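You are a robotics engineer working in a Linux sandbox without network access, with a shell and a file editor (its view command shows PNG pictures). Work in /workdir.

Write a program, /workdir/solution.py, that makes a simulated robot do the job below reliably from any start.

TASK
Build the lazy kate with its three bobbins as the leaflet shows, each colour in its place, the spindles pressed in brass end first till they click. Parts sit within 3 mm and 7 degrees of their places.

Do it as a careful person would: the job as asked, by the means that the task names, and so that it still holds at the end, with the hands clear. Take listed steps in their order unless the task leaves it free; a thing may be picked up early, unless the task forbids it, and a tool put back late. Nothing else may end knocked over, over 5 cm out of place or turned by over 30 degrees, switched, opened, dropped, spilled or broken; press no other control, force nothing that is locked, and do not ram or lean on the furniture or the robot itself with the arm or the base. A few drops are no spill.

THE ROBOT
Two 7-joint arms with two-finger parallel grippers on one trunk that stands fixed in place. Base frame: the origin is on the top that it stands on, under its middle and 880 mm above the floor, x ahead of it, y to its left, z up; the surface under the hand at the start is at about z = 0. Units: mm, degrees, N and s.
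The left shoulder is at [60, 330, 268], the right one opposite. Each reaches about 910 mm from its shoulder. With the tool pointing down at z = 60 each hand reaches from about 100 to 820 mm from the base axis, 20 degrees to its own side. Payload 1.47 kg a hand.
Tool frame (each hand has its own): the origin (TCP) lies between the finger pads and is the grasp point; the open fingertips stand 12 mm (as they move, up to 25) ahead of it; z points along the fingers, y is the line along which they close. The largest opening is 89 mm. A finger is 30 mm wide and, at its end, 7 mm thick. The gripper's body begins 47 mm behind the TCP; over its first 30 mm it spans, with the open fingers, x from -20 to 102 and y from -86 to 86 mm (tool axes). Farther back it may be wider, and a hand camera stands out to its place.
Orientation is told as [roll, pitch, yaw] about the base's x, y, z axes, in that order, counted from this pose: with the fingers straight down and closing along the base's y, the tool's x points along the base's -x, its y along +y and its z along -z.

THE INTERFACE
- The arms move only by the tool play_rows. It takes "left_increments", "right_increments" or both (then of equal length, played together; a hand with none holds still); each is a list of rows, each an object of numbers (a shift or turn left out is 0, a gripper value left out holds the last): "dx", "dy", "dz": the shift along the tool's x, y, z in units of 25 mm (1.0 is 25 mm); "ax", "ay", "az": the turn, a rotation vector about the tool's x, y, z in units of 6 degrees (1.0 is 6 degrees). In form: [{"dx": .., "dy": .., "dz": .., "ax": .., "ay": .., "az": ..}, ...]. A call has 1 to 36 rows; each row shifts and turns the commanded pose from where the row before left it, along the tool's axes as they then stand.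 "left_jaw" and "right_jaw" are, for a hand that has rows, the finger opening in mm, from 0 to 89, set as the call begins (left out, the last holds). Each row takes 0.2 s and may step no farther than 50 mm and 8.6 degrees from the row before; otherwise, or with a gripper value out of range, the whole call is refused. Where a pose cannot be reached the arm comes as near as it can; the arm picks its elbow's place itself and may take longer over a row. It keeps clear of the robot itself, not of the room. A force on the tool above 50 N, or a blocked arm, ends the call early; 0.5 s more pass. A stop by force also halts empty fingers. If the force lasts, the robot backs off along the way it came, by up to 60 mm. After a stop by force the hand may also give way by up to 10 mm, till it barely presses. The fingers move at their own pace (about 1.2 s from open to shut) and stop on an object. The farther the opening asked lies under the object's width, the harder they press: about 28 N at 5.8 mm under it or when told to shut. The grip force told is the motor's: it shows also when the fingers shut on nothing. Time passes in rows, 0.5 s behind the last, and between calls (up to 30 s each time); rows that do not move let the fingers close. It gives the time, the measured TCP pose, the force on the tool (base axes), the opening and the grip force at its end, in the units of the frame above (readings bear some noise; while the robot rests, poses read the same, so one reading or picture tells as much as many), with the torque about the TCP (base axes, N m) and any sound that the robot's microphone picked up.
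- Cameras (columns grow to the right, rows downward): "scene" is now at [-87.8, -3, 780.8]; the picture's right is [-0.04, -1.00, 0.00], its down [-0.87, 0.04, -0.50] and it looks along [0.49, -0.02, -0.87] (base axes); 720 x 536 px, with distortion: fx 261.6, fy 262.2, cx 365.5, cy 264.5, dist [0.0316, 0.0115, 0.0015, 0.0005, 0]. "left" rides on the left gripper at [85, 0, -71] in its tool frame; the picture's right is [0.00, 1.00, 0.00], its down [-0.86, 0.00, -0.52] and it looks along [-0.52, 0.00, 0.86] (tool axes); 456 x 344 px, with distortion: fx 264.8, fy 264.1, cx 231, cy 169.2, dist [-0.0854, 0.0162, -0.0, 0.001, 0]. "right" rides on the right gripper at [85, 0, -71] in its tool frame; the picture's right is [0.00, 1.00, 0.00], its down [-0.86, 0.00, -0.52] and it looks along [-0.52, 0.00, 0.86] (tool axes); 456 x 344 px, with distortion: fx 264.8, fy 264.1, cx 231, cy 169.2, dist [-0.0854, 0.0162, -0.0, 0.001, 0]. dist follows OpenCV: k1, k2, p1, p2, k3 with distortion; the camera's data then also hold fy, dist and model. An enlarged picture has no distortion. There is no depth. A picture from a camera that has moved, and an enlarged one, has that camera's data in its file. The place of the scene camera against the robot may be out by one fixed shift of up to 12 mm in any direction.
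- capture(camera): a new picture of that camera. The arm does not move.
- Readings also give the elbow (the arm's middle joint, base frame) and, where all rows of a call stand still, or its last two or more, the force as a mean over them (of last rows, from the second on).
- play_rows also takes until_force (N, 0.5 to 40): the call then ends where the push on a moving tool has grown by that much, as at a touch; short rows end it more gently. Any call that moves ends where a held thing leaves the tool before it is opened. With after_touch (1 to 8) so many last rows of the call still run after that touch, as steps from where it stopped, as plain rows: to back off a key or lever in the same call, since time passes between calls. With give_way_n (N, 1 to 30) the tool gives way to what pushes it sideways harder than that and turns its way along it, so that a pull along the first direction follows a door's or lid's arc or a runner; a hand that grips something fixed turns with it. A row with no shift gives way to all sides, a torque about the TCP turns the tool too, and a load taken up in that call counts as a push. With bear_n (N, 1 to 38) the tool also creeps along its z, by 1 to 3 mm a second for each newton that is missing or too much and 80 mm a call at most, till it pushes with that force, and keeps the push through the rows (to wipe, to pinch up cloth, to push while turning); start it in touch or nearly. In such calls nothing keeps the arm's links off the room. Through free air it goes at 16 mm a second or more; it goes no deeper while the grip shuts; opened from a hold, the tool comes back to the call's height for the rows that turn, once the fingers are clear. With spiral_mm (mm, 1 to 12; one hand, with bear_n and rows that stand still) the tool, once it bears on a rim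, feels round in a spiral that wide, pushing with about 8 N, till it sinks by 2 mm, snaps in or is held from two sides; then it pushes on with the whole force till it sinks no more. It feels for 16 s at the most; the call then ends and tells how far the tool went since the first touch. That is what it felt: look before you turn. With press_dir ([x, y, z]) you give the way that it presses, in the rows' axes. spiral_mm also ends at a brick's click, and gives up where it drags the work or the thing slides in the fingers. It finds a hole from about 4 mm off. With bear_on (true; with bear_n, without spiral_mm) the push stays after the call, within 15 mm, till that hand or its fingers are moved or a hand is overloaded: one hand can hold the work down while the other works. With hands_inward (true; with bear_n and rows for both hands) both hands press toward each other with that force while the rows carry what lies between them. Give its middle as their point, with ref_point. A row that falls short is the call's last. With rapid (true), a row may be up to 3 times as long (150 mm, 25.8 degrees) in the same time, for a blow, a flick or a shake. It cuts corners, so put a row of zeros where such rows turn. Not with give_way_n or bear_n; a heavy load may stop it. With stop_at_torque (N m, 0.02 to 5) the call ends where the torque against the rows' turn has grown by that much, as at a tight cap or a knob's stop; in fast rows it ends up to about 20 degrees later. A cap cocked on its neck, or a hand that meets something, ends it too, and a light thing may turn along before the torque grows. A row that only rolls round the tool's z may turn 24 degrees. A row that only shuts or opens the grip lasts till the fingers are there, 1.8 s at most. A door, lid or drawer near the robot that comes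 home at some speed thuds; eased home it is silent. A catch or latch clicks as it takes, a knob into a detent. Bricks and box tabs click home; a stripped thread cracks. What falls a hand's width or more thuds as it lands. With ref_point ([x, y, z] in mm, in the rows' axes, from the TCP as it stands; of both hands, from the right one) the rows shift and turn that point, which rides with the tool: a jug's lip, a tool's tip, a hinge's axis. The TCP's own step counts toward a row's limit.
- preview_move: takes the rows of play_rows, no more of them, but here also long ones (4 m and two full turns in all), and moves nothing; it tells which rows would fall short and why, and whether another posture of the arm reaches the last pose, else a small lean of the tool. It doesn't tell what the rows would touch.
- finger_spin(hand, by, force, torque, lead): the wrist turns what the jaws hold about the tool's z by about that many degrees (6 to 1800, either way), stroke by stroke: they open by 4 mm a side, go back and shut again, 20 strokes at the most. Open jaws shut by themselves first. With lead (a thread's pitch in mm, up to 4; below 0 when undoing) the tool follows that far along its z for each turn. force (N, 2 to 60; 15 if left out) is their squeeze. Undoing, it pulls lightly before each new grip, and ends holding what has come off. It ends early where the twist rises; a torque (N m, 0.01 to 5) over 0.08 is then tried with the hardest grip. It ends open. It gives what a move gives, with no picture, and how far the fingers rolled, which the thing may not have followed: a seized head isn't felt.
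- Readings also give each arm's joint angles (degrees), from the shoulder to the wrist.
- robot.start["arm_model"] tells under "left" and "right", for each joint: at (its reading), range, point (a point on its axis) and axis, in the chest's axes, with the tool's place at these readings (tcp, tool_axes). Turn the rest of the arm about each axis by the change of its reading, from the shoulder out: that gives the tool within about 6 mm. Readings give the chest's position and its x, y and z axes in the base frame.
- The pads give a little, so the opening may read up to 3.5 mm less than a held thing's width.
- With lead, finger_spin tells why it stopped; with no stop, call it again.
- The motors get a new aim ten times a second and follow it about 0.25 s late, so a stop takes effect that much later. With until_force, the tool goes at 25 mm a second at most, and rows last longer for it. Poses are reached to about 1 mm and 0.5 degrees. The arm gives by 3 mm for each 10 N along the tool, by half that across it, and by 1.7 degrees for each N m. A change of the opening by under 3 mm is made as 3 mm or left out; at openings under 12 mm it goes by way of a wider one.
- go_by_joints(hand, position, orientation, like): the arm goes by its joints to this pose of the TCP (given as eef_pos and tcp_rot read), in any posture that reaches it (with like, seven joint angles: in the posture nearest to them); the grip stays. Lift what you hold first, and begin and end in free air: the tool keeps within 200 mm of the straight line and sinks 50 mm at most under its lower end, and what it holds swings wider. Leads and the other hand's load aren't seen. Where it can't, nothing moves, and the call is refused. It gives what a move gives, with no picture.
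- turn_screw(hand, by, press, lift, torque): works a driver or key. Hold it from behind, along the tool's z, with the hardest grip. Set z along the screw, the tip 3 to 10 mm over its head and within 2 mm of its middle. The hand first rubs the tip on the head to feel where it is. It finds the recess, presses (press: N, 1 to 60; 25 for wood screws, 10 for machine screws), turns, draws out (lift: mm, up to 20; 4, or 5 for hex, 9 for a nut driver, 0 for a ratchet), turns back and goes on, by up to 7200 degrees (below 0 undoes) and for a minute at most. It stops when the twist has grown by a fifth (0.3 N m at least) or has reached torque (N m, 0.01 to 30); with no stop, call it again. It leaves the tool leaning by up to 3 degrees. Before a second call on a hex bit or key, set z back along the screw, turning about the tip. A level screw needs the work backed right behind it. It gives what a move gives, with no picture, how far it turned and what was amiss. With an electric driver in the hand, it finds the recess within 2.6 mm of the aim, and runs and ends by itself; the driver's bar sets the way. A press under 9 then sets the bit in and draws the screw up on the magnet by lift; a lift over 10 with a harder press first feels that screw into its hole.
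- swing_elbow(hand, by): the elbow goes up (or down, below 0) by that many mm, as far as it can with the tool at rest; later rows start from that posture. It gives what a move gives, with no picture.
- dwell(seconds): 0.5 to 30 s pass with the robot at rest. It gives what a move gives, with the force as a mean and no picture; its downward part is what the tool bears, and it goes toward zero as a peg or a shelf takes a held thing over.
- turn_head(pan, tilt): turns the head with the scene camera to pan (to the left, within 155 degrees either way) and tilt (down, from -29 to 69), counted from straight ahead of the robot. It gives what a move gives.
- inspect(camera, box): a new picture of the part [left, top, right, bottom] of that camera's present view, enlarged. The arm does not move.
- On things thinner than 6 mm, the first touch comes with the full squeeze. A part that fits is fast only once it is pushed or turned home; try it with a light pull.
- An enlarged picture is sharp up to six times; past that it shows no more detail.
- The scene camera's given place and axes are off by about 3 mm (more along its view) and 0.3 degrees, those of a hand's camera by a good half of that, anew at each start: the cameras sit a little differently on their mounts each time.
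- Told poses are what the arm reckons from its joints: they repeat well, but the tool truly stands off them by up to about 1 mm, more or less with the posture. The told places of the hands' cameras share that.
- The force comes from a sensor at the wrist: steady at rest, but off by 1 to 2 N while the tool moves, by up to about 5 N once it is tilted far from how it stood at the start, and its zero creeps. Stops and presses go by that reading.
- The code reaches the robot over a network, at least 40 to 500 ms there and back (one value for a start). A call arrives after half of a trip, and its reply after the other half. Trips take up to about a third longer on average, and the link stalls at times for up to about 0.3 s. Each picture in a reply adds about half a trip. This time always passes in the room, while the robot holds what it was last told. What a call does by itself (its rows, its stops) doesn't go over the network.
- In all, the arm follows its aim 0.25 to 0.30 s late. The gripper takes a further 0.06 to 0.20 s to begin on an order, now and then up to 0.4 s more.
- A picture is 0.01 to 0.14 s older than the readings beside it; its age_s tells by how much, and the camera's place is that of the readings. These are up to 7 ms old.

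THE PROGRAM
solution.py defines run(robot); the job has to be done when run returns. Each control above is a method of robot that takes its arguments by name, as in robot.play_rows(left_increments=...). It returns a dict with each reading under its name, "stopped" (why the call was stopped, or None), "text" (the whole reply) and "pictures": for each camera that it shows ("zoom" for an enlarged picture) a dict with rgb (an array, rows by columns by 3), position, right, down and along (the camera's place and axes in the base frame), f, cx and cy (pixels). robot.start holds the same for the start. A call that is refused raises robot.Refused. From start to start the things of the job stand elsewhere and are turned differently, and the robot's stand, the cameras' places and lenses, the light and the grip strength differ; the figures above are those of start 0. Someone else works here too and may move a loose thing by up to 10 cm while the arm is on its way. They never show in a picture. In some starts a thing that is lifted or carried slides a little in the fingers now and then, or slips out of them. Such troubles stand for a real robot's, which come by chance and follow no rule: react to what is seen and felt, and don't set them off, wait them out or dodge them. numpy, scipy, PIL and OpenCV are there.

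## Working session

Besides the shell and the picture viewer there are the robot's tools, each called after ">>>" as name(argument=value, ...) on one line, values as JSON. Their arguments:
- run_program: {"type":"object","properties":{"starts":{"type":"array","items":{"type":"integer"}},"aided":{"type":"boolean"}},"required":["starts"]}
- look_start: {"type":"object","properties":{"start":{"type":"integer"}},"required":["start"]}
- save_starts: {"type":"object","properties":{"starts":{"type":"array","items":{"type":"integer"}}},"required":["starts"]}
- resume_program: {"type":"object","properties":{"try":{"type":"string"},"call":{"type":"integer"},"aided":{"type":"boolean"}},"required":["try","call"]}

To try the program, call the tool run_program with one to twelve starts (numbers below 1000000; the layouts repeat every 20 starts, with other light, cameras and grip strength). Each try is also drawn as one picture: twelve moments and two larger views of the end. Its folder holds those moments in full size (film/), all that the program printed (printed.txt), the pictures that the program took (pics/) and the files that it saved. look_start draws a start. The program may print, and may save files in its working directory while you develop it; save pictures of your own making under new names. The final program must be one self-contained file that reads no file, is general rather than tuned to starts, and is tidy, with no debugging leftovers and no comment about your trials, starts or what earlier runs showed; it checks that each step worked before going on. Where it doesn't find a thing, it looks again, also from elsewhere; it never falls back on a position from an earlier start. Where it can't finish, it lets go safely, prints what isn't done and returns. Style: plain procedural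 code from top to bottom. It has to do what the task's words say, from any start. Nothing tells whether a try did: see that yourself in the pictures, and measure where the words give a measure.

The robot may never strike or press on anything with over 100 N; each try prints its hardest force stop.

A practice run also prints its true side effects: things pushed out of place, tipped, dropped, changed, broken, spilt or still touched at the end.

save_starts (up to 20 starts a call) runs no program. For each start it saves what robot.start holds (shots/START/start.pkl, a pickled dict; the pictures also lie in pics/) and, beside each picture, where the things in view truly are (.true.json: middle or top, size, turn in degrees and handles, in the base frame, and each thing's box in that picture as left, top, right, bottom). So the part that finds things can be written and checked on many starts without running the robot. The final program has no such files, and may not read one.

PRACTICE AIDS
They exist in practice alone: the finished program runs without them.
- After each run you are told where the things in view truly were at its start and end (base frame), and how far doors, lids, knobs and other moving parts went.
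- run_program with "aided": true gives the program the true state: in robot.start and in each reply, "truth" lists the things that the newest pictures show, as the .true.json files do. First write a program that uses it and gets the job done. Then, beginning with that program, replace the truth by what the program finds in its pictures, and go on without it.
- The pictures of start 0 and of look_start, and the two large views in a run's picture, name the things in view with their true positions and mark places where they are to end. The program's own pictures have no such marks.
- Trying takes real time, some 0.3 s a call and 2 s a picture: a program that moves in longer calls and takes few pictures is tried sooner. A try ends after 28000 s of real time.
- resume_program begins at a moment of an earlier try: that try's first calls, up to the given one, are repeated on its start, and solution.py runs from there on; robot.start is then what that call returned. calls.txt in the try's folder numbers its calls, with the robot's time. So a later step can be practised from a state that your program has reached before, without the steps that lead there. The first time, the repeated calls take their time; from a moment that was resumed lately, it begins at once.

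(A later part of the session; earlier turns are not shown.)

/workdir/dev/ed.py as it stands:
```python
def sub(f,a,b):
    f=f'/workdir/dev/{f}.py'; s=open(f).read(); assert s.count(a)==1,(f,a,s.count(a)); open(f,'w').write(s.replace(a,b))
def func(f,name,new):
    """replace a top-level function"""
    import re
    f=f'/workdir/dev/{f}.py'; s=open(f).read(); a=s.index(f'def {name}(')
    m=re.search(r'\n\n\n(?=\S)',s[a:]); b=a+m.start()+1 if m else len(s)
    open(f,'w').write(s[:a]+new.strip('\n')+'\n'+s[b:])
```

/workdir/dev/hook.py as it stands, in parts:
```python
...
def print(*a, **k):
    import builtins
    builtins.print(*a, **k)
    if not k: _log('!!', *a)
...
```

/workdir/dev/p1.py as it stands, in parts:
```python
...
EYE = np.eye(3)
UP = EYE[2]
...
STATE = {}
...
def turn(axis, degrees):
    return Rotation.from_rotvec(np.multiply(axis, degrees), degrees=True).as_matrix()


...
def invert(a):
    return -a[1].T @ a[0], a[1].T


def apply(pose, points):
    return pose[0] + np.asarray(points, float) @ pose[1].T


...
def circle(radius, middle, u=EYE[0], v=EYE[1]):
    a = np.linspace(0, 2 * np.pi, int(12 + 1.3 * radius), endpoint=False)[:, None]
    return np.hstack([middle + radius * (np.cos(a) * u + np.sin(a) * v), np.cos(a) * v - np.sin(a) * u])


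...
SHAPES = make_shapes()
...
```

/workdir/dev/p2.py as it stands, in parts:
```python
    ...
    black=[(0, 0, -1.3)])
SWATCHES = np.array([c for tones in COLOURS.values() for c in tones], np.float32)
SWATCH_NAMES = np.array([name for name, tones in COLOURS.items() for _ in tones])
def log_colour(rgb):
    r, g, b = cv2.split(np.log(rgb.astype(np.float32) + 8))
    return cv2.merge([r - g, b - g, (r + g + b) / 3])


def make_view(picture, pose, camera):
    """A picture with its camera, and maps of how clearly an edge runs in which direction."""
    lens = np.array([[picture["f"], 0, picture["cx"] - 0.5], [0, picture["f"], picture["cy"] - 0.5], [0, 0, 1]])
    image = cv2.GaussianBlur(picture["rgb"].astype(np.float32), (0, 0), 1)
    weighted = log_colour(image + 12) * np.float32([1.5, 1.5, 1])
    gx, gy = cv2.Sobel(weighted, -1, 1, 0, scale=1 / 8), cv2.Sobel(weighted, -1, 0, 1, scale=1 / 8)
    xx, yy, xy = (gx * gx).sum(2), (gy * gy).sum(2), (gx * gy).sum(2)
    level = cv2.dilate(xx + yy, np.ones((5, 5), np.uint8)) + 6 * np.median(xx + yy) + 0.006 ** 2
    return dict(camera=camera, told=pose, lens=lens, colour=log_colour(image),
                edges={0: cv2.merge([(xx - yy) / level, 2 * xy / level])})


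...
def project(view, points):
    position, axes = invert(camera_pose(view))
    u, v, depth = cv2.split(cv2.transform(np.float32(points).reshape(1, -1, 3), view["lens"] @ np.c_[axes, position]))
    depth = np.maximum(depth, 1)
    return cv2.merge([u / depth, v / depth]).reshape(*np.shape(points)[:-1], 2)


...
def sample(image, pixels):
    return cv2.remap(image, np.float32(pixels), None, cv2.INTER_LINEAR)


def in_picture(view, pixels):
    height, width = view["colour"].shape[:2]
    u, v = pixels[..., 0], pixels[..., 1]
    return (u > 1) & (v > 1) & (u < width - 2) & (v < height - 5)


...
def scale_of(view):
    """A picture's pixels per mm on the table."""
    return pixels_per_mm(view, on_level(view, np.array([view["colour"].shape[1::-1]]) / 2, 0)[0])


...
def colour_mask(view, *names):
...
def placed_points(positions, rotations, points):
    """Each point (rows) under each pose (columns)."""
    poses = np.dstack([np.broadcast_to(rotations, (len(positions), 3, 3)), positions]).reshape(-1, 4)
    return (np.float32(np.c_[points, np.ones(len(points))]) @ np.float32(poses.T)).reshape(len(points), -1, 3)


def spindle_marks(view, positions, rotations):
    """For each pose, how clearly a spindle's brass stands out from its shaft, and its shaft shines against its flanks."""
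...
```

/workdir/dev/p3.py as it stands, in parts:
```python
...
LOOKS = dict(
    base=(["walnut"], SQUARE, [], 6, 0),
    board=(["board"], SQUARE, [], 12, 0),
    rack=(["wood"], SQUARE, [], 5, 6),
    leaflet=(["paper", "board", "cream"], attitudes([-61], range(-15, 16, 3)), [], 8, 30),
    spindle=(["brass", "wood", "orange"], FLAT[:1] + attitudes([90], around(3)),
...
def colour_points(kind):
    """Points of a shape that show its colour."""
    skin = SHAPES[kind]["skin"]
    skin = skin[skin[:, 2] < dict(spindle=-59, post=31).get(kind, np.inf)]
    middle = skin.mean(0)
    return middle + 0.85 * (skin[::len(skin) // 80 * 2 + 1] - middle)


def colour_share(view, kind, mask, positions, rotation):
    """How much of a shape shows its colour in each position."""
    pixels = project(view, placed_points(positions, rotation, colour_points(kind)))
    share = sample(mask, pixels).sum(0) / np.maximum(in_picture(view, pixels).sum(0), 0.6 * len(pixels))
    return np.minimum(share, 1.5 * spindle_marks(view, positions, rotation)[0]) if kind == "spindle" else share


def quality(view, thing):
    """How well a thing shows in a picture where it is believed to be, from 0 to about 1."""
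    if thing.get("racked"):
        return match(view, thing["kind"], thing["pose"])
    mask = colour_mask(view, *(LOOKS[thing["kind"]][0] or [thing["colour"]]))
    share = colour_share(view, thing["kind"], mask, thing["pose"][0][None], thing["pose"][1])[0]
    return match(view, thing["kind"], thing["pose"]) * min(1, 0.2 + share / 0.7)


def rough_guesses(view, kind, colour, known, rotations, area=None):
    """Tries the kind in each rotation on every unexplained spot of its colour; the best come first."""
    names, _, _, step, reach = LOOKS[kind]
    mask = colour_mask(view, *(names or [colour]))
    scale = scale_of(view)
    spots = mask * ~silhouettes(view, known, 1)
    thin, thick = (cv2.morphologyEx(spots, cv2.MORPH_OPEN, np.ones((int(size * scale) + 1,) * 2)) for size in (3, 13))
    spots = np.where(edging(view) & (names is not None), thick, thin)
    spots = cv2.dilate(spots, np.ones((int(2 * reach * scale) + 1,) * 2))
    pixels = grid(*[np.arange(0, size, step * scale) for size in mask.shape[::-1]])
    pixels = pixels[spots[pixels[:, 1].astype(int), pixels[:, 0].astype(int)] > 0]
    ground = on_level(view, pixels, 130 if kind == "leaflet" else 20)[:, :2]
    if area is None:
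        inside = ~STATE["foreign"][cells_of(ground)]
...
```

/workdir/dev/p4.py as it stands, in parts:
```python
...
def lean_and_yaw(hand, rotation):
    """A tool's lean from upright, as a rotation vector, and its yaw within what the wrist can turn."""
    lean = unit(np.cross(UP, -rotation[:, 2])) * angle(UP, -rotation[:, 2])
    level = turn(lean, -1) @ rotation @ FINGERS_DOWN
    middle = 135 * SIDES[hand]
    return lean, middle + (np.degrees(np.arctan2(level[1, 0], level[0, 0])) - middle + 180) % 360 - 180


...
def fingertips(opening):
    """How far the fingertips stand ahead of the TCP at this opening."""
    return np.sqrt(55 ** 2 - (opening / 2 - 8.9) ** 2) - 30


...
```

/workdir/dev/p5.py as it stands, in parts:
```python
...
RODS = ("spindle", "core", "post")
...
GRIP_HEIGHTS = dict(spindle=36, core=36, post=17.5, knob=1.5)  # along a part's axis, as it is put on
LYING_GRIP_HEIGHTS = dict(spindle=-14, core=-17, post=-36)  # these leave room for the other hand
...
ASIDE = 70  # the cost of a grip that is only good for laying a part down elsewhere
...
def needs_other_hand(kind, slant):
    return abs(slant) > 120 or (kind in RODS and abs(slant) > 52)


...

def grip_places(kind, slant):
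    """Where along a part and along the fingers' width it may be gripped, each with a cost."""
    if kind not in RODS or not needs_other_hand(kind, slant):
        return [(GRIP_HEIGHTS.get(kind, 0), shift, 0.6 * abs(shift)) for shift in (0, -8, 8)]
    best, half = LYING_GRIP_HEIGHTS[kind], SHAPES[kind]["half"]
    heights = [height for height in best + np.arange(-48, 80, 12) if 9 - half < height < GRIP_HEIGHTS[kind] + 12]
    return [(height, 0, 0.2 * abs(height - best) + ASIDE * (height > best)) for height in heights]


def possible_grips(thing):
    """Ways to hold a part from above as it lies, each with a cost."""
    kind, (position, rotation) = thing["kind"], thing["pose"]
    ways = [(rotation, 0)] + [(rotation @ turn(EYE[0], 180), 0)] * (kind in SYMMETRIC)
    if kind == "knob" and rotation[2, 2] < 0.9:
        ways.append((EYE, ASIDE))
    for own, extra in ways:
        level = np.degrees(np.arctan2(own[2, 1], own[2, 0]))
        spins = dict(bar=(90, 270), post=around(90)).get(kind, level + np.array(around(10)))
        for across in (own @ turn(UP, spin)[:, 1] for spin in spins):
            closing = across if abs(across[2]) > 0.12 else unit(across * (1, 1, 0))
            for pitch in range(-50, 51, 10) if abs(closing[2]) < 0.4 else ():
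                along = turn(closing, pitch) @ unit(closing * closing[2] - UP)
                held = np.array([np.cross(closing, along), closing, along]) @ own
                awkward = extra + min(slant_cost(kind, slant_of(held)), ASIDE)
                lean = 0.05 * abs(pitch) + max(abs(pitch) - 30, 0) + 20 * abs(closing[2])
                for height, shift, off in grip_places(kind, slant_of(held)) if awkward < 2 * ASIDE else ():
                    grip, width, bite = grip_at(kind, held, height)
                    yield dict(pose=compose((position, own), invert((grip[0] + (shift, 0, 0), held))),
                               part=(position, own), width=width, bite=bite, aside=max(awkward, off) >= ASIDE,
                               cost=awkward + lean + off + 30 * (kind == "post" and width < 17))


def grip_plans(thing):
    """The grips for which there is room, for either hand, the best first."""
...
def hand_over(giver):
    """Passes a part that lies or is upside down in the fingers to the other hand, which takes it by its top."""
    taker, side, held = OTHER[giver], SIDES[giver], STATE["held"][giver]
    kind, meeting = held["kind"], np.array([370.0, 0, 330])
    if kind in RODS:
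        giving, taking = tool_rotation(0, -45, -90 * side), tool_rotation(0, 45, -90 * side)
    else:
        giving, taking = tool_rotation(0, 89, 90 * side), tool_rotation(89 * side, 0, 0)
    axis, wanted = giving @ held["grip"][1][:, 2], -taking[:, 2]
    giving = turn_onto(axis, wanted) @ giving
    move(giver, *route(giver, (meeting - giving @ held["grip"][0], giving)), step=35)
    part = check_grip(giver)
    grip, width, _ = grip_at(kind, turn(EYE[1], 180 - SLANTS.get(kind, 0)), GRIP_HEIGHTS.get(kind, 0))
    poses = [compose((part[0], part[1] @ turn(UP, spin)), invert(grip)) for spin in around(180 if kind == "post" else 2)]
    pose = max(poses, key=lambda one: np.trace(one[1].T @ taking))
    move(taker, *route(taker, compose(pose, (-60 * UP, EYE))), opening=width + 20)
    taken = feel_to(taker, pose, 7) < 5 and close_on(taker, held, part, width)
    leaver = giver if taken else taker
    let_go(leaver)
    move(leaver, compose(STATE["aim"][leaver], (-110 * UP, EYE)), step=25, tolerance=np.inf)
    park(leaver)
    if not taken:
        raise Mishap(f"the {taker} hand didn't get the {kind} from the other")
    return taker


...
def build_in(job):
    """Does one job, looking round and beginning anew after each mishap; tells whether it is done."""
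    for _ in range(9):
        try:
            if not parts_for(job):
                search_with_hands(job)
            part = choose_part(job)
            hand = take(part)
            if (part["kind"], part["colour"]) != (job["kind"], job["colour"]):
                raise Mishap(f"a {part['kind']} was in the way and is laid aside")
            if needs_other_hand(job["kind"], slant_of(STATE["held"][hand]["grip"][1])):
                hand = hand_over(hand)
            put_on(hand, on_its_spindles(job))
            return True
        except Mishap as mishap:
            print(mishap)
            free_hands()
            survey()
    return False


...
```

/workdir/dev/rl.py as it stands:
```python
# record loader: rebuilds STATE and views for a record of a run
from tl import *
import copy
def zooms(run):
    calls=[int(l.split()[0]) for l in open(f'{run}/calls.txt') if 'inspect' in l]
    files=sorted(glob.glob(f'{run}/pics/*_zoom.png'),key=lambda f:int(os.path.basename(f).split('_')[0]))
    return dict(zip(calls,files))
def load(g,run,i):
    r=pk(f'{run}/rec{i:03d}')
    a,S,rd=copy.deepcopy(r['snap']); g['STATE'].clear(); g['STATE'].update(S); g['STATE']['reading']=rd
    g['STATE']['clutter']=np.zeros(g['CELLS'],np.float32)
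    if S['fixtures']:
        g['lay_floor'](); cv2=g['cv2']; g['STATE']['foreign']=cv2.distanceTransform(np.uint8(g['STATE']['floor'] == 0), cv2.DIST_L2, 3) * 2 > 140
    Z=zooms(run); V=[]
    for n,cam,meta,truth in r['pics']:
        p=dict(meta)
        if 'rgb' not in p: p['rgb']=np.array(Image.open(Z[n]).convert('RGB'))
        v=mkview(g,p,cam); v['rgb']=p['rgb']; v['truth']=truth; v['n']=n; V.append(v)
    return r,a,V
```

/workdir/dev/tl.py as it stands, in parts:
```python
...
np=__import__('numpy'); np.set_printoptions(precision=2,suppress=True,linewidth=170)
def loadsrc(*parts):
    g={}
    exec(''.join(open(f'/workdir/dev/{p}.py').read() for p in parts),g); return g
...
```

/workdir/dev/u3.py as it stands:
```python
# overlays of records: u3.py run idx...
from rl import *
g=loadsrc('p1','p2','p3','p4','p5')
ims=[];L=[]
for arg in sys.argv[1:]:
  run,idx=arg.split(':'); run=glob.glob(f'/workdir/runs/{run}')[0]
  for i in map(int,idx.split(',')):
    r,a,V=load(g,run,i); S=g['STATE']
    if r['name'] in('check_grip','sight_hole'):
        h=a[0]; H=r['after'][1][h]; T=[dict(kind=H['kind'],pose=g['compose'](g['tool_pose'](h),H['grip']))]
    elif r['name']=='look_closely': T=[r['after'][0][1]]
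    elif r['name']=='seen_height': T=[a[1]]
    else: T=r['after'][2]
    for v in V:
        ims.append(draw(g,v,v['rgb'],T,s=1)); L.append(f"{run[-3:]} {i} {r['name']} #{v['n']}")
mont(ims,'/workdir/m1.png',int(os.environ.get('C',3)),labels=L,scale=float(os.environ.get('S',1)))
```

```bash
cd /workdir/dev && cat > e1.py <<'E'
from ed import *
sub('p2','''SWATCHES = np''','''BLEACHED = dict(orange=["wood", "cream"], wood=["cream", "paper"], cream=["board"])  # what they turn into in glare
SWATCHES = np''')
sub('p2','colour=log_colour(image),\n','colour=log_colour(image), glare=image.max(2) > 235,\n')
sub('p3','''def colour_share(view''','''def part_mask(view, kind, colour):
    """Where a picture shows a part's colour."""
    names = LOOKS[kind][0] or [colour]
    return np.maximum(colour_mask(view, *names), colour_mask(view, *BLEACHED.get(names[0], ())) * view["glare"])


def colour_share(view''')
sub('p3','''    mask = colour_mask(view, *(LOOKS[thing["kind"]][0] or [thing["colour"]]))
''','''    mask = part_mask(view, thing["kind"], thing["colour"])
''')
sub('p3','''    mask = colour_mask(view, *(names or [colour]))
    scale = scale_of(view)
''','''    mask, scale = part_mask(view, kind, colour), scale_of(view)
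''')
func('p5','grip_at','''
def grip_at(kind, rotation, point):
    """The grip at this point of a part that is so turned in the tool's frame, its width and the depth of its bite."""
    skin, height = SHAPES[kind]["skin"], point[2]
    near = (skin[abs(skin[:, 2] - height) < 12] - point) @ rotation.T
    width = 2 * near[:, 1].max()
    thickness = SHAPES[kind]["half"] - height * np.sign(rotation[2, 2]) if abs(rotation[2, 2]) > 0.7 else near[:, 2].max()
    bite = min(thickness - 1, fingertips(width))
    return (UP * (fingertips(width) - bite) - rotation @ point, rotation), width, bite
''')
func('p5','grip_places','''
def grip_places(kind, slant):
    """Where on a part and along the fingers' width it may be gripped, each with a cost."""
    if kind not in RODS or not needs_other_hand(kind, slant):
        usual = [(UP * GRIP_HEIGHTS.get(kind, 0), shift, 0.6 * abs(shift)) for shift in (0, -8, 8)]
        ends = [(EYE[1] * y, shift, ASIDE + abs(y) / 9) for y in (-95, -45, 45, 95) for shift in (0, -15, 15)]
        return usual + ends * (kind == "bar")
    best, half = LYING_GRIP_HEIGHTS[kind], SHAPES[kind]["half"]
    heights = [height for height in best + np.arange(-48, 80, 12) if 9 - half < height < GRIP_HEIGHTS[kind] + 12]
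    return [(UP * height, 0, 0.2 * abs(height - best) + ASIDE * (height > best)) for height in heights]
''')
sub('p5','''                for height, shift, off in grip_places''','''                for point, shift, off in grip_places''')
sub('p5','grip_at(kind, held, height)','grip_at(kind, held, point)')
sub('p5','SLANTS.get(kind, 0)), GRIP_HEIGHTS.get(kind, 0))','SLANTS.get(kind, 0)), UP * GRIP_HEIGHTS.get(kind, 0))')
sub('p5','for _ in range(9):','for _ in range(12):')
E
python3 e1.py && cat > u25.py <<'E'
from rl import *
g=loadsrc('p1','p2','p3','p4','p5'); globals().update(g)
run=glob.glob('/workdir/runs/027*257')[0]
r,a,V=load(g,run,86)
t=[t for t in STATE['loose'] if t['kind']=='bar'][0]
for pos,yaw in [(None,0),((325,-35,17),0),((335,-35,17),5),((360,0,17),-20),((165,-35,17),0),((150,-35,17),10),((210,-35,43),0),((215,-35,43),8),((340,60,17),30),((265,100,17),90),((265,-180,17),90)]:
    if pos: t['pose']=np.array(pos,float),turn(UP,yaw)
    t0=time.time(); P=grip_plans(t)
    print(t['pose'][0].round(),yaw,len(P),round(time.time()-t0,1))
    for p in P[:2]: print('    ',p['hand'],p['pose'][0].round(),lean_and_yaw(p['hand'],p['pose'][1])[0].round(),round(lean_and_yaw(p['hand'],p['pose'][1])[1]),'cost',round(p['cost']),'aside',p['aside'],'at',apply(invert(p['part']),p['pose'][0]).round())
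E
python3 u25.py; python3 u7.py '027*243:32,34,37' '027*250:36' '024*201:30' '020*147:33'; python3 u15.py '027*243:1' | cut -c1-400
```

```text
[346. -26.  17.] 0 6 0.1
     left [346.  71.  43.] [-40.  -0.   0.] 90 cost 170 aside True at [ 0. 97. 26.]
     right [346.  71.  43.] [-40.  -0.   0.] -90 cost 174 aside True at [ 0. 97. 26.]
[325. -35.  17.] 0 0 0.1
[335. -35.  17.] 5 4 0.1
     right [ 343. -132.   43.] [40.  3. -0.] -85 cost 170 aside True at [  0. -97.  26.]
     right [ 343. -132.   43.] [40.  3. -0.] -265 cost 178 aside True at [  0. -97.  26.]
[360.   0.  17.] -20 40 0.1
     left [360.   0.  38.] [ 0. -0.  0.] 70 cost -10 aside False at [ 0.  0. 21.]
     right [360.   0.  38.] [ 0. -0.  0.] -110 cost -9 aside False at [ 0.  0. 21.]
[165. -35.  17.] 0 0 0.1
[150. -35.  17.] 10 40 0.1
     left [134.  59.  38.] [ 0. -0.  0.] 100 cost 72 aside True at [ 0. 95. 21.]
     right [134.  59.  38.] [ 0. -0.  0.] -80 cost 74 aside True at [ 0. 95. 21.]
[210. -35.  43.] 0 0 0.1
[215. -35.  43.] 8 0 0.1
[340.  60.  17.] 30 40 0.1
     right [362.  21.  38.] [ 0. -0.  0.] -60 cost 65 aside True at [  0. -45.  21.]
     left [362.  21.  38.] [ 0. -0.  0.] 120 cost 67 aside True at [  0. -45.  21.]
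[265. 100.  17.] 90 32 0.1
     left [155. 100.  38.] [ 0. -0.  0.] 0 cost 70 aside True at [  0. 110.  21.]
     left [152. 100.  35.] [ -0. -10.   0.] 0 cost 73 aside True at [  0. 113.  18.]
[ 265. -180.   17.] 90 32 0.1
     right [ 360. -180.   38.] [ 0. -0.  0.] -180 cost 75 aside True at [  0. -95.  21.]
     right [ 159. -180.   40.] [ 0. 10. -0.] 0 cost 76 aside True at [  0. 106.  23.]
243 32 pulley [364.1 347.8  20. ] tilt 0 q 0.57 err [0.1 0.8 0. ] 0 0.4
243 34 pulley [364.1 347.8  20. ] tilt 0 q 0.59 err [0.1 0.8 0. ] 0 0.3
243 37 pulley [364.  347.8  20. ] tilt 0 q 0.57 err [-0.   0.8  0. ] 0 0.4
250 36 pulley [380.4 343.6  20. ] tilt 0 q 0.58 err [0.4 0.6 0. ] 0 0.5
201 30 pulley [404.2 363.2  20. ] tilt 0 q 0.58 err [0.2 0.2 0. ] 0 0.3
147 33 pulley [354.4 231.9  20. ] tilt 0 q 0.55 err [-0.6  0.9  0. ] 0 0.3
243 1 16s [] 
```

```bash
cd /workdir && awk '/JOB knob/{f=1} f' runs/027_start240/log.txt | grep -v "^   #" | cut -c1-200 | head -48
```

```text
=== JOB knob None [265.   50.2 173.5] t=621.9 wall=1633
first_in_reach[69] #366 (0.0s): left [190.9 120.1  37.9] lean,yaw [ 0. -0.  0.] 80 cost -9.9 open 40 rise None
look_closely[69] #370 (0.2s): knob  [189.4 123.5  23.9] tilt 90.0 q=0.83 | err [-1.6  2.5 -2.1] true tilt 0
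first_in_reach[70] #371 (0.0s): left [185.4 126.1  43.4] lean,yaw [-9.9 10.1  0. ] 179 cost 44.8 open 32 rise None
look_closely[70] #373 (0.2s): knob  [190.8 121.1  25.5] tilt 0.0 q=0.73 | err [-0.2  0.1 -0.5] true tilt 0
first_in_reach[71] #374 (0.0s): left [190.8 121.1  37.9] lean,yaw [ 0. -0.  0.] 80 cost -13.5 open 40 rise None
look_closely[71] #376 (0.2s): knob  [189.3 123.7  23.9] tilt 90.0 q=0.81 | err [-1.7  2.7 -2.1] true tilt 0
first_in_reach[72] #377 (0.0s): left [187.8 126.3  44.8] lean,yaw [-9.6 20.1  0. ] 178 cost 44.6 open 32 rise None
look_closely[72] #379 (0.2s): knob  [190.8 121.   25.5] tilt 0.0 q=0.77 | err [-0.2  0.  -0.5] true tilt 0
first_in_reach[73] #380 (0.0s): left [190.8 121.   37.9] lean,yaw [ 0. -0.  0.] 80 cost -13.5 open 40 rise None
look_closely[73] #382 (0.2s): knob  [189.4 123.6  23.9] tilt 90.0 q=0.82 | err [-1.6  2.6 -2.1] true tilt 0
!! the knob is seen differently from each side
survey[74] #385 (1.0s): base [244.9 -35.1  25. ] missing [] odd knob  [189.4 123.6  23.9] tilt 90.0 q=0.82 | err [-1.6  2.6 -2.1] true tilt 0
first_in_reach[75] #388 (0.0s): left [185.3 126.2  43.4] lean,yaw [-9.9 10.   0. ] 179 cost 50.4 open 32 rise None
look_closely[75] #390 (0.3s): knob  [190.8 121.   25.5] tilt 0.0 q=0.71 | err [-0.2 -0.  -0.5] true tilt 0
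first_in_reach[76] #391 (0.0s): left [190.8 121.   37.9] lean,yaw [ 0. -0.  0.] 80 cost -13.5 open 40 rise None
look_closely[76] #393 (0.2s): knob  [189.2 123.8  23.9] tilt 90.0 q=0.74 | err [-1.8  2.8 -2.1] true tilt 0
first_in_reach[77] #394 (0.0s): left [185.1 126.4  43.4] lean,yaw [-9.9 10.1  0. ] 179 cost 44.3 open 32 rise None
look_closely[77] #396 (0.3s): knob  [191.1 121.   25.5] tilt 0.0 q=0.74 | err [ 0.1  0.  -0.5] true tilt 0
first_in_reach[78] #397 (0.0s): left [191.1 121.   37.9] lean,yaw [ 0. -0.  0.] 80 cost -13.5 open 40 rise None
look_closely[78] #399 (0.2s): knob  [189.4 123.7  23.9] tilt 90.0 q=0.77 | err [-1.6  2.7 -2.1] true tilt 0
first_in_reach[79] #400 (0.0s): left [187.9 126.3  44.8] lean,yaw [-9.6 20.1  0. ] 178 cost 44.6 open 32 rise None
look_closely[79] #402 (0.2s): knob  [191.1 121.   25.5] tilt 0.0 q=0.75 | err [ 0.1 -0.  -0.5] true tilt 0
!! the knob is seen differently from each side
survey[80] #405 (0.9s): base [244.9 -35.1  25. ] missing [] odd 
first_in_reach[81] #408 (0.0s): left [191.1 121.   37.9] lean,yaw [ 0. -0.  0.] 80 cost -9.9 open 40 rise None
look_closely[81] #410 (0.2s): knob  [189.3 123.2  23.9] tilt 90.0 q=0.82 | err [-1.7  2.2 -2.1] true tilt 0
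first_in_reach[82] #411 (0.0s): left [189.3 123.2  37.9] lean,yaw [ 0. -0.  0.] 80 cost 52.7 open 40 rise None
!! the knob has to be laid down for a better grip
put_down[82] #416 (0.3s): None
survey[82] #423 (0.9s): base [244.9 -35.1  25. ] missing [] odd knob  [294.4 269.3  23.9] tilt 0.3 q=0.00 | err [ 0.4  1.3 -2.1] true tilt 0
first_in_reach[83] #426 (0.0s): left [346.6 129.7  37.9] lean,yaw [ 0. -0.  0.] 10 cost -10.6 open 40 rise None
look_closely[83] #428 (0.2s): knob  [347.1 130.1  25.5] tilt 0.0 q=0.72 | err [ 0.1  0.1 -0.5] true tilt 0
first_in_reach[84] #429 (0.0s): left [347.1 130.1  37.9] lean,yaw [ 0. -0.  0.] 10 cost -19.8 open 40 rise None
first_in_reach[84] #434 (0.0s): left [265.6  51.2 186.4] lean,yaw [-0. -0.  0.] 60 cost 1.5 open None rise 1.02252197265625
check_grip[84] #436 (0.2s): knob  [265.8  51.2 202.8] tilt 0.2 q=0.42 | err [-0.2  0.2 -0.2] true tilt 1 grip [ 1.1 -0.2 12. ] up [-0. -0.]
check_grip[85] #440 (0.2s): knob  [265.   51.  173.6] tilt 0.2 q=0.46 | err [ 0.  -0.  -0.4] true tilt 1 grip [ 1.   0.1 11.7] up [-0. -0.]
seen_height[86] #443 (0.1s): 1.2832626294758143 knob  [265.   50.2 173.5] tilt 0.0 q=0.00 | err [ 0.  -0.8 -0.5] true tilt 0
=== JOB knob None [265.1 -34.8 173.5] t=758.2 wall=1899
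first_in_reach[87] #444 (0.0s): left [389.1   7.3  37.9] lean,yaw [ 0. -0.  0.] 60 cost -16.0 open 40 rise None
look_closely[87] #446 (0.2s): knob  [388.8   7.4  25.5] tilt 0.0 q=0.67 | err [-0.2  0.4 -0.5] true tilt 0
first_in_reach[88] #447 (0.0s): left [388.8   7.4  37.9] lean,yaw [ 0. -0.  0.] 60 cost -21.0 open 40 rise None
first_in_reach[88] #452 (0.0s): left [264.9 -35.2 186.4] lean,yaw [ 0. -0.  0.] 60 cost 2.2 open None rise 0.1199188232421875
check_grip[88] #454 (0.2s): knob  [265.2 -35.4 204.2] tilt 0.0 q=0.40 | err [0.2 0.6 0.2] true tilt 0 grip [-0.8 -0.1 12.7] up [0. 0.]
check_grip[89] #463 (0.2s): knob  [264.9 -34.6 177.3] tilt 4.0 q=0.36 | err [-0.1  0.4  0.3] true tilt 6 grip [-0.9 -0.  11. ] up [ 4.6 -0. ]
seen_height[90] #466 (0.1s): 1.6905880206255688 knob  [265.1 -34.8 173.5] tilt 0.0 q=0.00 | err [ 0.1 -0.8 -0.5] true tilt 0
=== JOB knob None [ 265.  -119.7  173.5] t=791.4 wall=2038
first_in_reach[91] #467 (0.0s): left [294.4 269.3  37.9] lean,yaw [-0. -0.  0.] 55 cost -12.6 open 40 rise None
```

```bash
cd /workdir/dev && C=4 S=0.7 python3 u3.py '027*240:69,70,71,72'
```

```text
(no output)
```

View /workdir/m1.png

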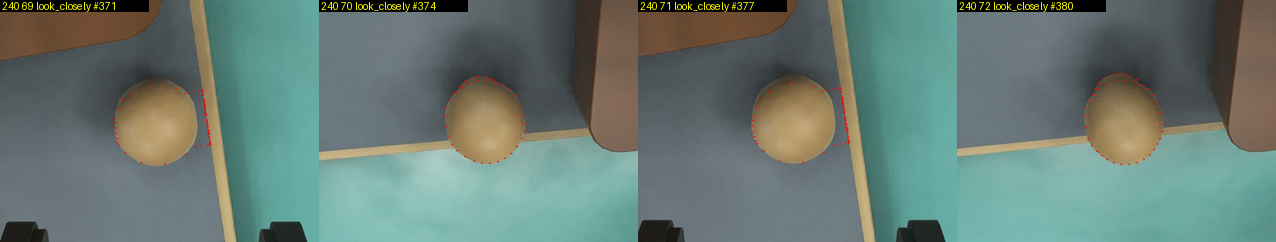

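```bash
cd /workdir/dev && cat > e2.py <<'E'
from ed import *
func('p3','colour_share','''
def colour_share(view, kind, mask, positions, rotation):
    """How much of a shape shows its colour in each position; a knob's foot and a spindle's brass have to show too."""
    pixels = project(view, placed_points(positions, rotation, colour_points(kind)))
    share = sample(mask, pixels).sum(0) / np.maximum(in_picture(view, pixels).sum(0), 0.6 * len(pixels))
    if kind == "knob":
        foot = project(view, placed_points(positions, rotation, circle(4, -11.5 * UP)[:, :3]))
        return np.minimum(share, 0.25 + sample(mask, foot).mean(0))
    return np.minimum(share, 1.5 * spindle_marks(view, positions, rotation)[0]) if kind == "spindle" else share
''')
E
python3 e2.py; grep -h "look_closely.*knob" ../runs/027_start255/log.txt | cut -c1-150;  python3 u7.py '027*240:69,70,71,72,73' "027*255:$(grep -h 'look_closely.*knob' ../runs/027_start255/log.txt | sed 's/.*\[\([0-9]*\)\] #.*/\1/' | paste -sd,)"; python3 u15.py '027*255:1' '027*240:1'| cut -c1-400; cd ..; for s in 245 249 258; do echo $s; grep -B7 "knob has swung" runs/027_start$s/log.txt | cut -c1-220; done
```

```text
look_closely[67] #350 (0.4s): knob  [ 297.4 -212.6   25.5] tilt 0.0 q=0.77 | err [ 0.4 -0.6 -0.5] true tilt 0
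look_closely[71] #369 (0.3s): knob  [ 197.6 -227.4   25.5] tilt 0.0 q=0.70 | err [ 0.6 -0.4 -0.5] true tilt 0
look_closely[77] #397 (0.2s): knob  [536.4 107.4  11.9] tilt 90.0 q=0.78 | err [ 0.4 -0.6  0.9] true tilt 89
look_closely[79] #416 (0.3s): knob  [290.6 196.8  23.9] tilt 90.0 q=0.80 | err [ 0.6 -0.2  0.9] true tilt 89
240 69 knob [190.6 121.3  25.5] tilt 0 q 0.65 err [-0.4  0.3 -0.5] 0 0.2
240 70 knob [190.8 121.1  25.5] tilt 0 q 0.73 err [-0.2  0.1 -0.5] 0 0.2
240 71 knob [190.6 121.2  25.5] tilt 0 q 0.66 err [-0.4  0.2 -0.5] 0 0.2
240 72 knob [190.8 121.   25.5] tilt 0 q 0.77 err [-0.2  0.  -0.5] 0 0.2
240 73 knob [190.6 121.2  25.5] tilt 0 q 0.64 err [-0.4  0.2 -0.5] 0 0.2
255 67 knob [ 297.4 -212.6   25.5] tilt 0 q 0.77 err [ 0.4 -0.6 -0.5] 0 0.3
255 71 knob [ 197.6 -227.4   25.5] tilt 0 q 0.7 err [ 0.6 -0.4 -0.5] 0 0.3
255 77 knob [536.4 107.4  11.9] tilt 90 q 0.78 err [ 0.4 -0.6  0.9] 89 0.2
255 79 knob [290.6 196.8  23.9] tilt 90 q 0.8 err [ 0.6 -0.2  0.9] 89 0.2
255 1 15s [] 
240 1 13s [] 
245
   #437 t=682.3 l n=1 p=[ 269.1 -117.7  207.9] r=[0.0, 10.8, 60.1] F=[0.1, -0.2, -0.2] w=22.4 
   #438 t=683.7 l n=5 g p=[ 269.2 -117.8  199.8] r=[0.0, 10.8, 60.1] F=[-0.9, 0.0, 0.4] w=22.4 stopped in row 5 (left hand): the force on the tool changed by as much
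   #439 t=685.7 l n=7 g p=[ 268.7 -119.   198.5] r=[-0.2, 11.0, 60.0] F=[-3.6, 2.5, 11.4] w=22.4 
check_grip[84] #439 (0.2s): knob  [ 266.7 -122.4  191.5] tilt 8.2 q=0.49 | err [0.7 0.6 1.5] true tilt 8 grip [2.5 0.1 7.6] up [18.9 -0. ]
   #441 t=687.1 l n=2 p=[ 269.1 -117.6  202.4] r=[0.0, 10.8, 60.2] F=[-0.1, -0.4, 0.0] w=22.4 
   #442 t=688.0 l n=1 p=[ 268.2 -119.   211.4] r=[0.0, 10.8, 60.1] F=[-0.1, -0.5, -0.1] w=22.4 
check_grip[85] #442 (0.2s): knob  [ 266.1 -122.1  203.6] tilt 8.4 q=0.37 | err [ 0.1 -0.1  0.6] true tilt 9 grip [2.1 0.3 8.3] up [18.9 -0. ]
!! the knob has swung in the fingers
249
   #517 t=920.1 l n=2 p=[265.1 -24.  208.7] r=[-0.1, 14.3, 60.7] F=[-0.4, -0.8, 0.4] w=22.4 
   #518 t=921.7 l n=6 g p=[263.8 -23.6 201.3] r=[0.0, 14.1, 60.7] F=[-0.4, 0.2, 0.9] w=22.4 stopped in row 4 (left hand): the force on the tool changed by as much
   #519 t=923.9 l n=7 g p=[263.8 -24.1 200.4] r=[-0.4, 14.2, 60.7] F=[-3.6, 2.3, 12.9] w=22.4 
check_grip[98] #519 (0.2s): knob  [266.6 -19.2 188.8] tilt 4.2 q=0.42 | err [ 0.6  0.8 -0.2] true tilt 5 grip [-8.3 -0.1  9.8] up [18.1 -0. ]
   #521 t=925.9 l n=2 p=[263.2 -23.  207.9] r=[-0.1, 14.2, 60.7] F=[-0.4, -0.7, 0.1] w=22.4 
   #522 t=927.0 l n=1 p=[263.8 -23.8 215.1] r=[-0.1, 14.2, 60.7] F=[-0.3, -0.5, 0.2] w=22.4 
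check_grip[99] #522 (0.2s): knob  [266.6 -18.8 203.8] tilt 4.2 q=0.49 | err [-0.4  1.2 -0.2] true tilt 5 grip [-8.3 -0.   9.5] up [18.1 -0. ]
!! the knob has swung in the fingers
258
   #416 t=688.8 l n=1 p=[264.9 150.6 207.1] r=[-0.2, 6.6, 60.4] F=[0.4, -0.8, 0.1] w=23.8 
   #417 t=690.3 l n=5 g p=[265.4 149.9 198.3] r=[-0.1, 6.5, 60.4] F=[0.1, -0.8, -0.1] w=23.0 stopped in row 5 (left hand): the force on the tool changed by as much
   #418 t=692.4 l n=7 g p=[264.9 149.  195.3] r=[-0.3, 6.6, 60.3] F=[-5.0, 0.2, 11.7] w=22.2 
check_grip[77] #418 (0.2s): knob  [266.4 150.9 185.4] tilt 19.0 q=0.48 | err [ 2.4  3.9 -2.6] true tilt 17 grip [-3.5 -0.3  9.6] up [24.7 -0. ]
   #420 t=693.9 l n=2 p=[264.6 150.2 207. ] r=[-0.1, 6.5, 60.4] F=[-0.1, -0.7, -0.1] w=22.2 
   #421 t=694.8 l n=1 p=[265.3 149.3 213. ] r=[-0.1, 6.5, 60.3] F=[0.2, -0.7, -0.2] w=22.2 
check_grip[78] #421 (0.0s): knob  [266.5 151.5 202.8] tilt 19.1 q=0.56 | err [ 2.5  3.5 -3.2] true tilt 17 grip [-3.6  0.1  9.8] up [24.7 -0. ]
!! the knob has swung in the fingers
```

```bash
cd /workdir && for s in 245 249 258; do echo $s; grep -B22 "knob has swung" runs/027_start$s/log.txt | head -16 | cut -c1-170; done
```

```text
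245
   #422 t=667.8 l n=1 p=[ 267.2 -118.   208.2] r=[0.2, -0.1, 60.3] F=[-0.5, 0.0, -0.2] w=22.4 
   #423 t=669.1 l n=7 g p=[ 267.6 -117.9  202.2] r=[0.3, -0.1, 60.2] F=[-0.4, 0.6, 0.1] w=22.4 stopped in row 4 (left hand): the force on the tool changed by as much
   #424 t=671.1 l n=7 g p=[ 266.9 -118.3  200. ] r=[0.0, 0.1, 60.2] F=[-2.3, 2.2, 10.1] w=22.4 
check_grip[80] #424 (0.2s): knob  [ 266.1 -118.8  187.9] tilt 0.2 q=0.32 | err [ 1.1  2.2 -1.1] true tilt 5 grip [ 0.7  0.5 12.1] up [-0.1 -0. ]
   #426 t=672.4 l n=2 p=[ 266.6 -116.8  208.2] r=[0.3, -0.1, 60.3] F=[-0.3, -0.4, -0.3] w=22.4 
   #427 t=673.3 l n=1 p=[ 267.1 -118.1  215.8] r=[0.3, -0.1, 60.2] F=[-0.7, 0.0, -0.5] w=22.4 
check_grip[81] #427 (0.2s): knob  [ 266.4 -118.3  203.7] tilt 0.3 q=0.34 | err [ 1.4  1.7 -1.3] true tilt 6 grip [ 0.6  0.5 12.1] up [-0.1 -0. ]
   #429 t=674.4 l n=1 p=[ 266.1 -118.6  208.7] r=[0.3, -0.1, 60.2] F=[-0.5, -0.3, -0.3] w=22.4 
   #430 t=675.9 l n=7 g p=[ 266.4 -119.2  200.4] r=[0.3, -0.1, 60.2] F=[-0.4, -0.4, -0.3] w=22.4 stopped in row 5 (left hand): the force on the tool changed by as much
   #431 t=677.9 l n=7 g p=[ 265.8 -120.3  198.5] r=[0.1, 0.1, 60.2] F=[-2.6, 2.8, 9.8] w=22.4 
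check_grip[82] #431 (0.2s): knob  [ 265.1 -120.7  187.5] tilt 10.7 q=0.36 | err [ 1.1  1.3 -0.5] true tilt 13 grip [ 0.6  0.4 11. ] up [10.7 -0. ]
   #433 t=679.3 l n=2 p=[ 265.4 -117.9  207. ] r=[0.3, -0.1, 60.3] F=[-0.3, -0.2, -0.4] w=22.4 
   #434 t=680.1 l n=1 p=[ 266.4 -121.2  214.8] r=[0.3, -0.1, 60.2] F=[-0.2, -0.5, -0.5] w=22.4 
check_grip[83] #434 (0.2s): knob  [ 266.1 -121.6  203.8] tilt 10.9 q=0.41 | err [ 1.1  1.4 -1.2] true tilt 15 grip [ 0.5  0.1 11. ] up [10.7 -0. ]
   #436 t=681.4 l n=2 p=[ 270.  -117.4  207.5] r=[0.0, 10.8, 60.2] F=[-0.1, 0.1, -0.2] w=22.4 
   #437 t=682.3 l n=1 p=[ 269.1 -117.7  207.9] r=[0.0, 10.8, 60.1] F=[0.1, -0.2, -0.2] w=22.4 
249
   #502 t=900.1 l n=1 p=[261.5 -26.2 209.9] r=[0.2, 0.2, 60.2] F=[-0.1, -0.5, 0.0] w=22.4 
   #503 t=901.8 l n=7 g p=[261.6 -26.7 203.1] r=[0.2, 0.2, 60.2] F=[-0.6, -0.4, 0.2] w=22.4 stopped in row 4 (left hand): the force on the tool changed by as much
   #504 t=904.1 l n=7 g p=[261.7 -26.9 200.7] r=[0.0, 0.1, 60.3] F=[-2.0, 2.9, 10.4] w=22.4 
check_grip[94] #504 (0.2s): knob  [266.2 -18.7 188. ] tilt 5.7 q=0.39 | err [ 0.2  1.3 -1. ] true tilt 7 grip [-9.4  0.2 12.7] up [ 5.8 -0. ]
   #506 t=906.1 l n=2 p=[261.4 -26.  209.6] r=[0.2, 0.2, 60.2] F=[-0.3, -0.3, -0.1] w=22.4 
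   #507 t=907.3 l n=1 p=[262.  -27.  216.1] r=[0.2, 0.2, 60.2] F=[-0.3, -0.2, 0.3] w=22.4 
check_grip[95] #507 (0.2s): knob  [266.7 -19.  203.6] tilt 5.6 q=0.33 | err [ 0.7  2.  -0.4] true tilt 8 grip [-9.3 -0.2 12.5] up [ 5.8 -0. ]
   #509 t=910.0 l n=1 p=[260.2 -26.7 210. ] r=[0.0, 5.5, 60.6] F=[0.1, -0.5, 0.4] w=22.4 
   #510 t=911.1 l n=1 p=[261.4 -25.7 209.9] r=[0.0, 5.6, 60.6] F=[-0.2, -0.6, 0.2] w=22.4 
   #511 t=912.7 l n=7 g p=[261.5 -25.7 202.4] r=[0.0, 5.5, 60.6] F=[-0.4, 0.4, 0.4] w=22.4 stopped in row 5 (left hand): the force on the tool changed by as much
   #512 t=915.0 l n=7 g p=[261.9 -26.7 199.9] r=[-0.2, 5.5, 60.7] F=[-2.2, 2.7, 10.3] w=22.4 
check_grip[96] #512 (0.2s): knob  [265.8 -19.5 187.8] tilt 8.8 q=0.37 | err [ 0.8  1.5 -0.2] true tilt 10 grip [-9.3  0.1 11.2] up [14.2 -0. ]
   #514 t=917.0 l n=2 p=[261.6 -25.6 209.3] r=[0.0, 5.6, 60.6] F=[-0.2, 0.1, -0.1] w=22.4 
   #515 t=918.1 l n=1 p=[261.2 -26.4 215.4] r=[0.0, 5.6, 60.6] F=[-0.1, 0.0, -0.3] w=22.4 
check_grip[97] #515 (0.2s): knob  [265.1 -19.2 203.5] tilt 8.7 q=0.41 | err [ 0.1  0.8 -0.5] true tilt 10 grip [-9.3  0.1 11.1] up [14.2 -0. ]
   #517 t=920.1 l n=2 p=[265.1 -24.  208.7] r=[-0.1, 14.3, 60.7] F=[-0.4, -0.8, 0.4] w=22.4 
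258
   #401 t=667.5 l n=1 p=[299.6 293.5 120.4] r=[0.1, -0.2, 60.4] F=[0.1, -0.7, 0.0] w=40.2 
   #402 t=672.2 l n=20 g p=[299.2 293.5  38.1] r=[0.1, -0.2, 60.4] F=[0.1, -0.7, 0.0] w=40.2 
   #403 t=674.3 l n=1 p=[299.4 293.5  38. ] r=[0.5, 0.0, 60.4] F=[0.0, -0.7, 0.2] w=23.8 
   #404 t=676.2 l n=6 p=[298.9 293.5 119.7] r=[0.3, 0.0, 60.3] F=[0.3, -0.8, -0.2] w=23.8 
first_in_reach[74] #404 (0.0s): left [265.1 150.2 186.4] lean,yaw [-0. -0.  0.] 60 cost 0.2 open None rise 0.4210205078125
   #406 t=679.9 l n=14 p=[265.7 149.1 216.1] r=[0.3, 0.0, 60.4] F=[0.1, -0.7, 0.1] w=23.8 
check_grip[74] #406 (0.0s): knob  [266.  149.4 203.4] tilt 0.3 q=0.57 | err [ 1.   0.4 -0.6] true tilt 1 grip [-0.4 -0.2 12.7] up [-0. -0.]
   #408 t=681.0 l n=1 p=[266.  149.2 209.1] r=[0.4, 0.0, 60.4] F=[0.2, -1.0, -0.1] w=23.8 
   #409 t=681.9 l n=1 p=[265.  149.3 209. ] r=[0.3, 0.0, 60.4] F=[0.2, -1.0, -0.1] w=23.8 
   #410 t=683.3 l n=7 g p=[265.4 149.7 201.7] r=[0.4, 0.0, 60.4] F=[-0.2, -0.2, 0.5] w=23.8 stopped in row 4 (left hand): the force on the tool changed by as much
   #411 t=685.4 l n=7 g p=[265.  148.9 198.5] r=[0.1, 0.1, 60.4] F=[-3.5, -0.1, 11.4] w=23.8 
check_grip[75] #411 (0.2s): knob  [265.3 149.3 188. ] tilt 6.6 q=0.48 | err [ 0.3  1.3 -1. ] true tilt 9 grip [-0.6 -0.1 10.5] up [ 6.7 -0. ]
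   #413 t=686.8 l n=2 p=[264.  150.7 207.6] r=[0.4, 0.0, 60.4] F=[0.1, -0.8, -0.1] w=23.8 
   #414 t=687.7 l n=1 p=[265.9 148.7 215.5] r=[0.1, 0.1, 60.4] F=[0.2, -0.7, 0.1] w=23.8 
check_grip[76] #414 (0.0s): knob  [266.8 149.2 205.6] tilt 6.6 q=0.57 | err [ 1.8  1.2 -0.4] true tilt 9 grip [-0.8 -0.5  9.9] up [ 6.7 -0. ]
   #416 t=688.8 l n=1 p=[264.9 150.6 207.1] r=[-0.2, 6.6, 60.4] F=[0.4, -0.8, 0.1] w=23.8 
```

```bash
cd /workdir && cat > dev/kn2.py <<'E'
import re,glob,sys,numpy as np
np.set_printoptions(precision=1,suppress=True)
for f in sorted(sum([glob.glob(f'/workdir/runs/{p}/log.txt') for p in sys.argv[1:]],[])):
    for blk in open(f).read().split('=== JOB ')[1:]:
        if not blk.startswith('knob'): continue
        L=blk.split('\n'); out=[]; place=np.array(re.search(r'\[(.*?)\]',L[0]).group(1).split(),float)
        for i,l in enumerate(L):
            if l.startswith('check_grip') and ' g p=' in L[i-1]:
                m=re.search(r'knob +\[(.*?)\].*err \[(.*?)\] true tilt (\d+)',l)
                if not m: continue
                p=np.array(m.group(1).split(),float); e=np.array(m.group(2).split(),float)
                j=i-1; n=0
                while ' g p=' in L[j]: j-=1; n+=1
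                F=np.array(eval(re.search(r'F=(\[.*?\])',L[i-1]).group(1))); F0=np.array(eval(re.search(r'F=(\[.*?\])',L[j]).group(1)))
                r=eval(re.search(r' r=(\[.*?\])',L[i-1]).group(1))
                t=p-e-place
                out.append(f"({t[0]:.1f},{t[1]:.1f},{t[2]:.0f}) t{m.group(3)} n{n} F{(F-F0).round(1)}" if t[2]>2 or n>1 else 'ok')
        print(f.split('/')[-2][-3:],L[1].split(': ')[1][:1],' | '.join(out))
E
python3 dev/kn2.py '027*' '026*' | grep -v ' ok$' ; python3 dev/kn2.py '027*' '026*' | grep -c ' ok$'
```

```text
0Traceback (most recent call last):
  File "/workdir/dev/kn2.py", line 18, in <module>
    print(f.split('/')[-2][-3:],L[1].split(': ')[1][:1],' | '.join(out))
                                ~~~~~~~~~~~~~~~~^^^
IndexError: list index out of range
Traceback (most recent call last):
  File "/workdir/dev/kn2.py", line 18, in <module>
    print(f.split('/')[-2][-3:],L[1].split(': ')[1][:1],' | '.join(out))
                                ~~~~~~~~~~~~~~~~^^^
IndexError: list index out of range
```

```bash
cd /workdir && sed -i "s/L\[1\].split(': ')\[1\]\[:1\]/(re.findall(r'\\\\): (l|r)(?:eft|ight)',blk) or '?')[-1]/" dev/kn2.py && python3 dev/kn2.py '027*' '026*' > /tmp/k.txt; grep -v '[lr] ok$' /tmp/k.txt; grep -c '[lr] ok$' /tmp/k.txt
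```

```text
220 l (1.3,-5.3,18) t1 n2 F[-0.4  0.6  0.6] | (-0.7,-0.3,16) t2 n2 F[0.  0.8 1. ] | (1.3,-1.3,16) t2 n2 F[-1.7  1.2  1.3] | ok
220 l (-1.7,-7.3,14) t33 n7 F[-4.6  0.4 12.4]
220 r (-6.7,-11.3,6) t68 n5 F[-4.1 -1.1 12.2]
222 l (2.2,-1.1,18) t5 n2 F[-0.2  0.3  0.8] | (0.2,-2.1,16) t6 n2 F[0.  0.6 0. ] | (2.2,-2.1,18) t4 n2 F[-0.9  0.9  0.4] | (0.2,0.9,6) t4 n1 F[ 0.  -0.3  0.2]
222 r (-0.1,0.9,0) t3 n5 F[-0.1 -0.7  0.6]
222 l (-0.3,-0.1,0) t0 n3 F[0.  1.1 1.9]
223 r (-0.2,-0.1,0) t0 n3 F[-0.3  0.7  0.7]
223 r (-0.9,1.9,8) t10 n4 F[-2.8 -5.  14.1]
223 r (3.3,7.9,18) t14 n4 F[-3.  -2.1 16.6] | (2.3,-7.1,14) t69 n2 F[0.1 0.2 0.9] | (4.3,-5.1,14) t69 n2 F[ 0.2 -0.2  1.3] | (6.3,-5.1,14) t69 n2 F[ 0.4 -0.5  1. ] | (1.3,-0.1,10) t1 n2 F[-0.6 -0.3  2.2] | (0.3,-0.1,10) t1 n2 F[-0.4  0.1  1.7] | (1.3,0.9,14) t1 n2 F[-1.1 -0.4 -0.7] | (1.3,0.9,10) t1 n2 F[-0.1 -0.8 11.2] | (0.3,0.9,14) t1 n2 F[ 0.8 -0.4 -0.5] | (0.3,-1.1,16) t1 n2 F[0.4 0.3 1.6] | (-1.7,-3.1,18) t1 n2 F[ 0.3 -0.2  1.7] | (-2.7,2.9,18) t1 n2 F[-0.1 -0.2  1. ] | (2.3,-3.1,18) t1 n2 F[ 0.1 -0.3  1.1] | (1.3,1.9,16) t1 n2 F[-0.2 -0.8  0.9] | (0.3,-0.1,0) t1 n2 F[-0.4 -0.1 12.1]
227 r (-1.1,1.4,0) t1 n3 F[1.8 0.6 5.2]
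227 r (0.7,4.4,12) t17 n7 F[-2.  -0.9  1.4]
228 l (1.1,0.9,16) t0 n2 F[-0.6  0.7  1. ] | (0.1,-1.1,16) t4 n2 F[-0.9  0.1  0. ] | (2.1,-1.1,18) t6 n2 F[-0.5  0.7  0.4] | (0.1,0.9,2) t3 n1 F[-0.2  1.5  2.8]
228 r (-0.8,3.9,10) t15 n5 F[-0.5 -1.2  0.7]
228 r (3.4,2.0,16) t0 n2 F[-3.9 -2.2 15.3]
240 l (-0.1,-0.2,4) t6 n7 F[-0.8  0.8  0.1]
240 l (0.0,-1.3,8) t10 n4 F[-2.   5.  12.1]
245 r (-0.3,1.2,0) t3 n3 F[-0.5 -3.5  3.8]
245 l (-0.4,-1.8,16) t5 n2 F[-1.8  2.2 10.3] | (-1.4,-2.8,14) t13 n2 F[-2.1  3.1 10.1] | (0.6,-3.8,16) t8 n2 F[-3.7  2.7 11.6] | (-0.4,0.2,0) t3 n3 F[-0.6  2.9 10.7]
247 r (-0.6,0.4,0) t0 n3 F[-0.5 -0.3  0. ]
247 l (-0.8,-0.3,0) t3 n5 F[-1.5  3.3  6. ]
248 l (0.4,-1.1,16) t5 n2 F[-2.5  2.1 13. ] | (0.4,-0.1,6) t7 n6 F[-1.9  3.1  5.7]
248 r (0.3,1.9,2) t4 n5 F[-0.4 -0.9 -0.6]
249 l (0.9,0.7,16) t3 n2 F[-2.7  2.1 11.5] | (-0.1,0.7,16) t3 n2 F[-3.6  3.6 15.1] | (0.9,-0.3,16) t3 n2 F[-4.7  4.2 15.5] | ok
249 l (0.4,-1.3,16) t7 n2 F[-1.9  3.4 10.4] | (-0.6,-2.3,14) t10 n2 F[-2.   3.3 10.1] | (0.4,-1.3,16) t5 n2 F[-3.2  3.1 12.5] | (-0.6,-1.3,10) t13 n4 F[-1.8  1.6 11.7]
250 r (-0.5,0.3,2) t1 n3 F[-0.7 -0.8  2.7]
254 l (-0.6,-0.9,2) t4 n4 F[-1.6  1.6  3.7]
254 r (-0.4,0.3,0) t0 n3 F[-1.4 -0.9  5.3]
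254 r (-0.2,0.2,0) t0 n3 F[-0.3 -0.2  0.9]
255 r (-0.9,0.9,0) t1 n3 F[-0.1 -0.5  1.1]
255 r (-0.8,2.7,16) t8 n2 F[-3.7 -2.7 13.7] | (-0.8,-0.3,8) t1 n2 F[-4.5 -3.  14. ]
255 l (0.1,0.9,4) t0 n1 F[ 0.1 -0.3  0.3]
258 l (-0.1,-2.3,16) t9 n2 F[-3.7  0.9 11.5] | (-1.1,-3.3,14) t17 n2 F[-5.4  1.  11.6] | (-0.1,-2.3,16) t8 n2 F[-4.1  2.8 13.2] | (-1.1,-2.3,16) t6 n2 F[-3.1  3.  15.2] | (-0.1,-1.3,16) t3 n2 F[-1.4  1.3  0.6] | (-1.1,0.7,6) t3 n1 F[0.4 0.1 0.3]
258 l (0.0,-0.5,2) t3 n5 F[0.2 0.7 0.6]
258 r (0.0,0.7,2) t3 n3 F[-1.  -1.6  4.8]
11
```

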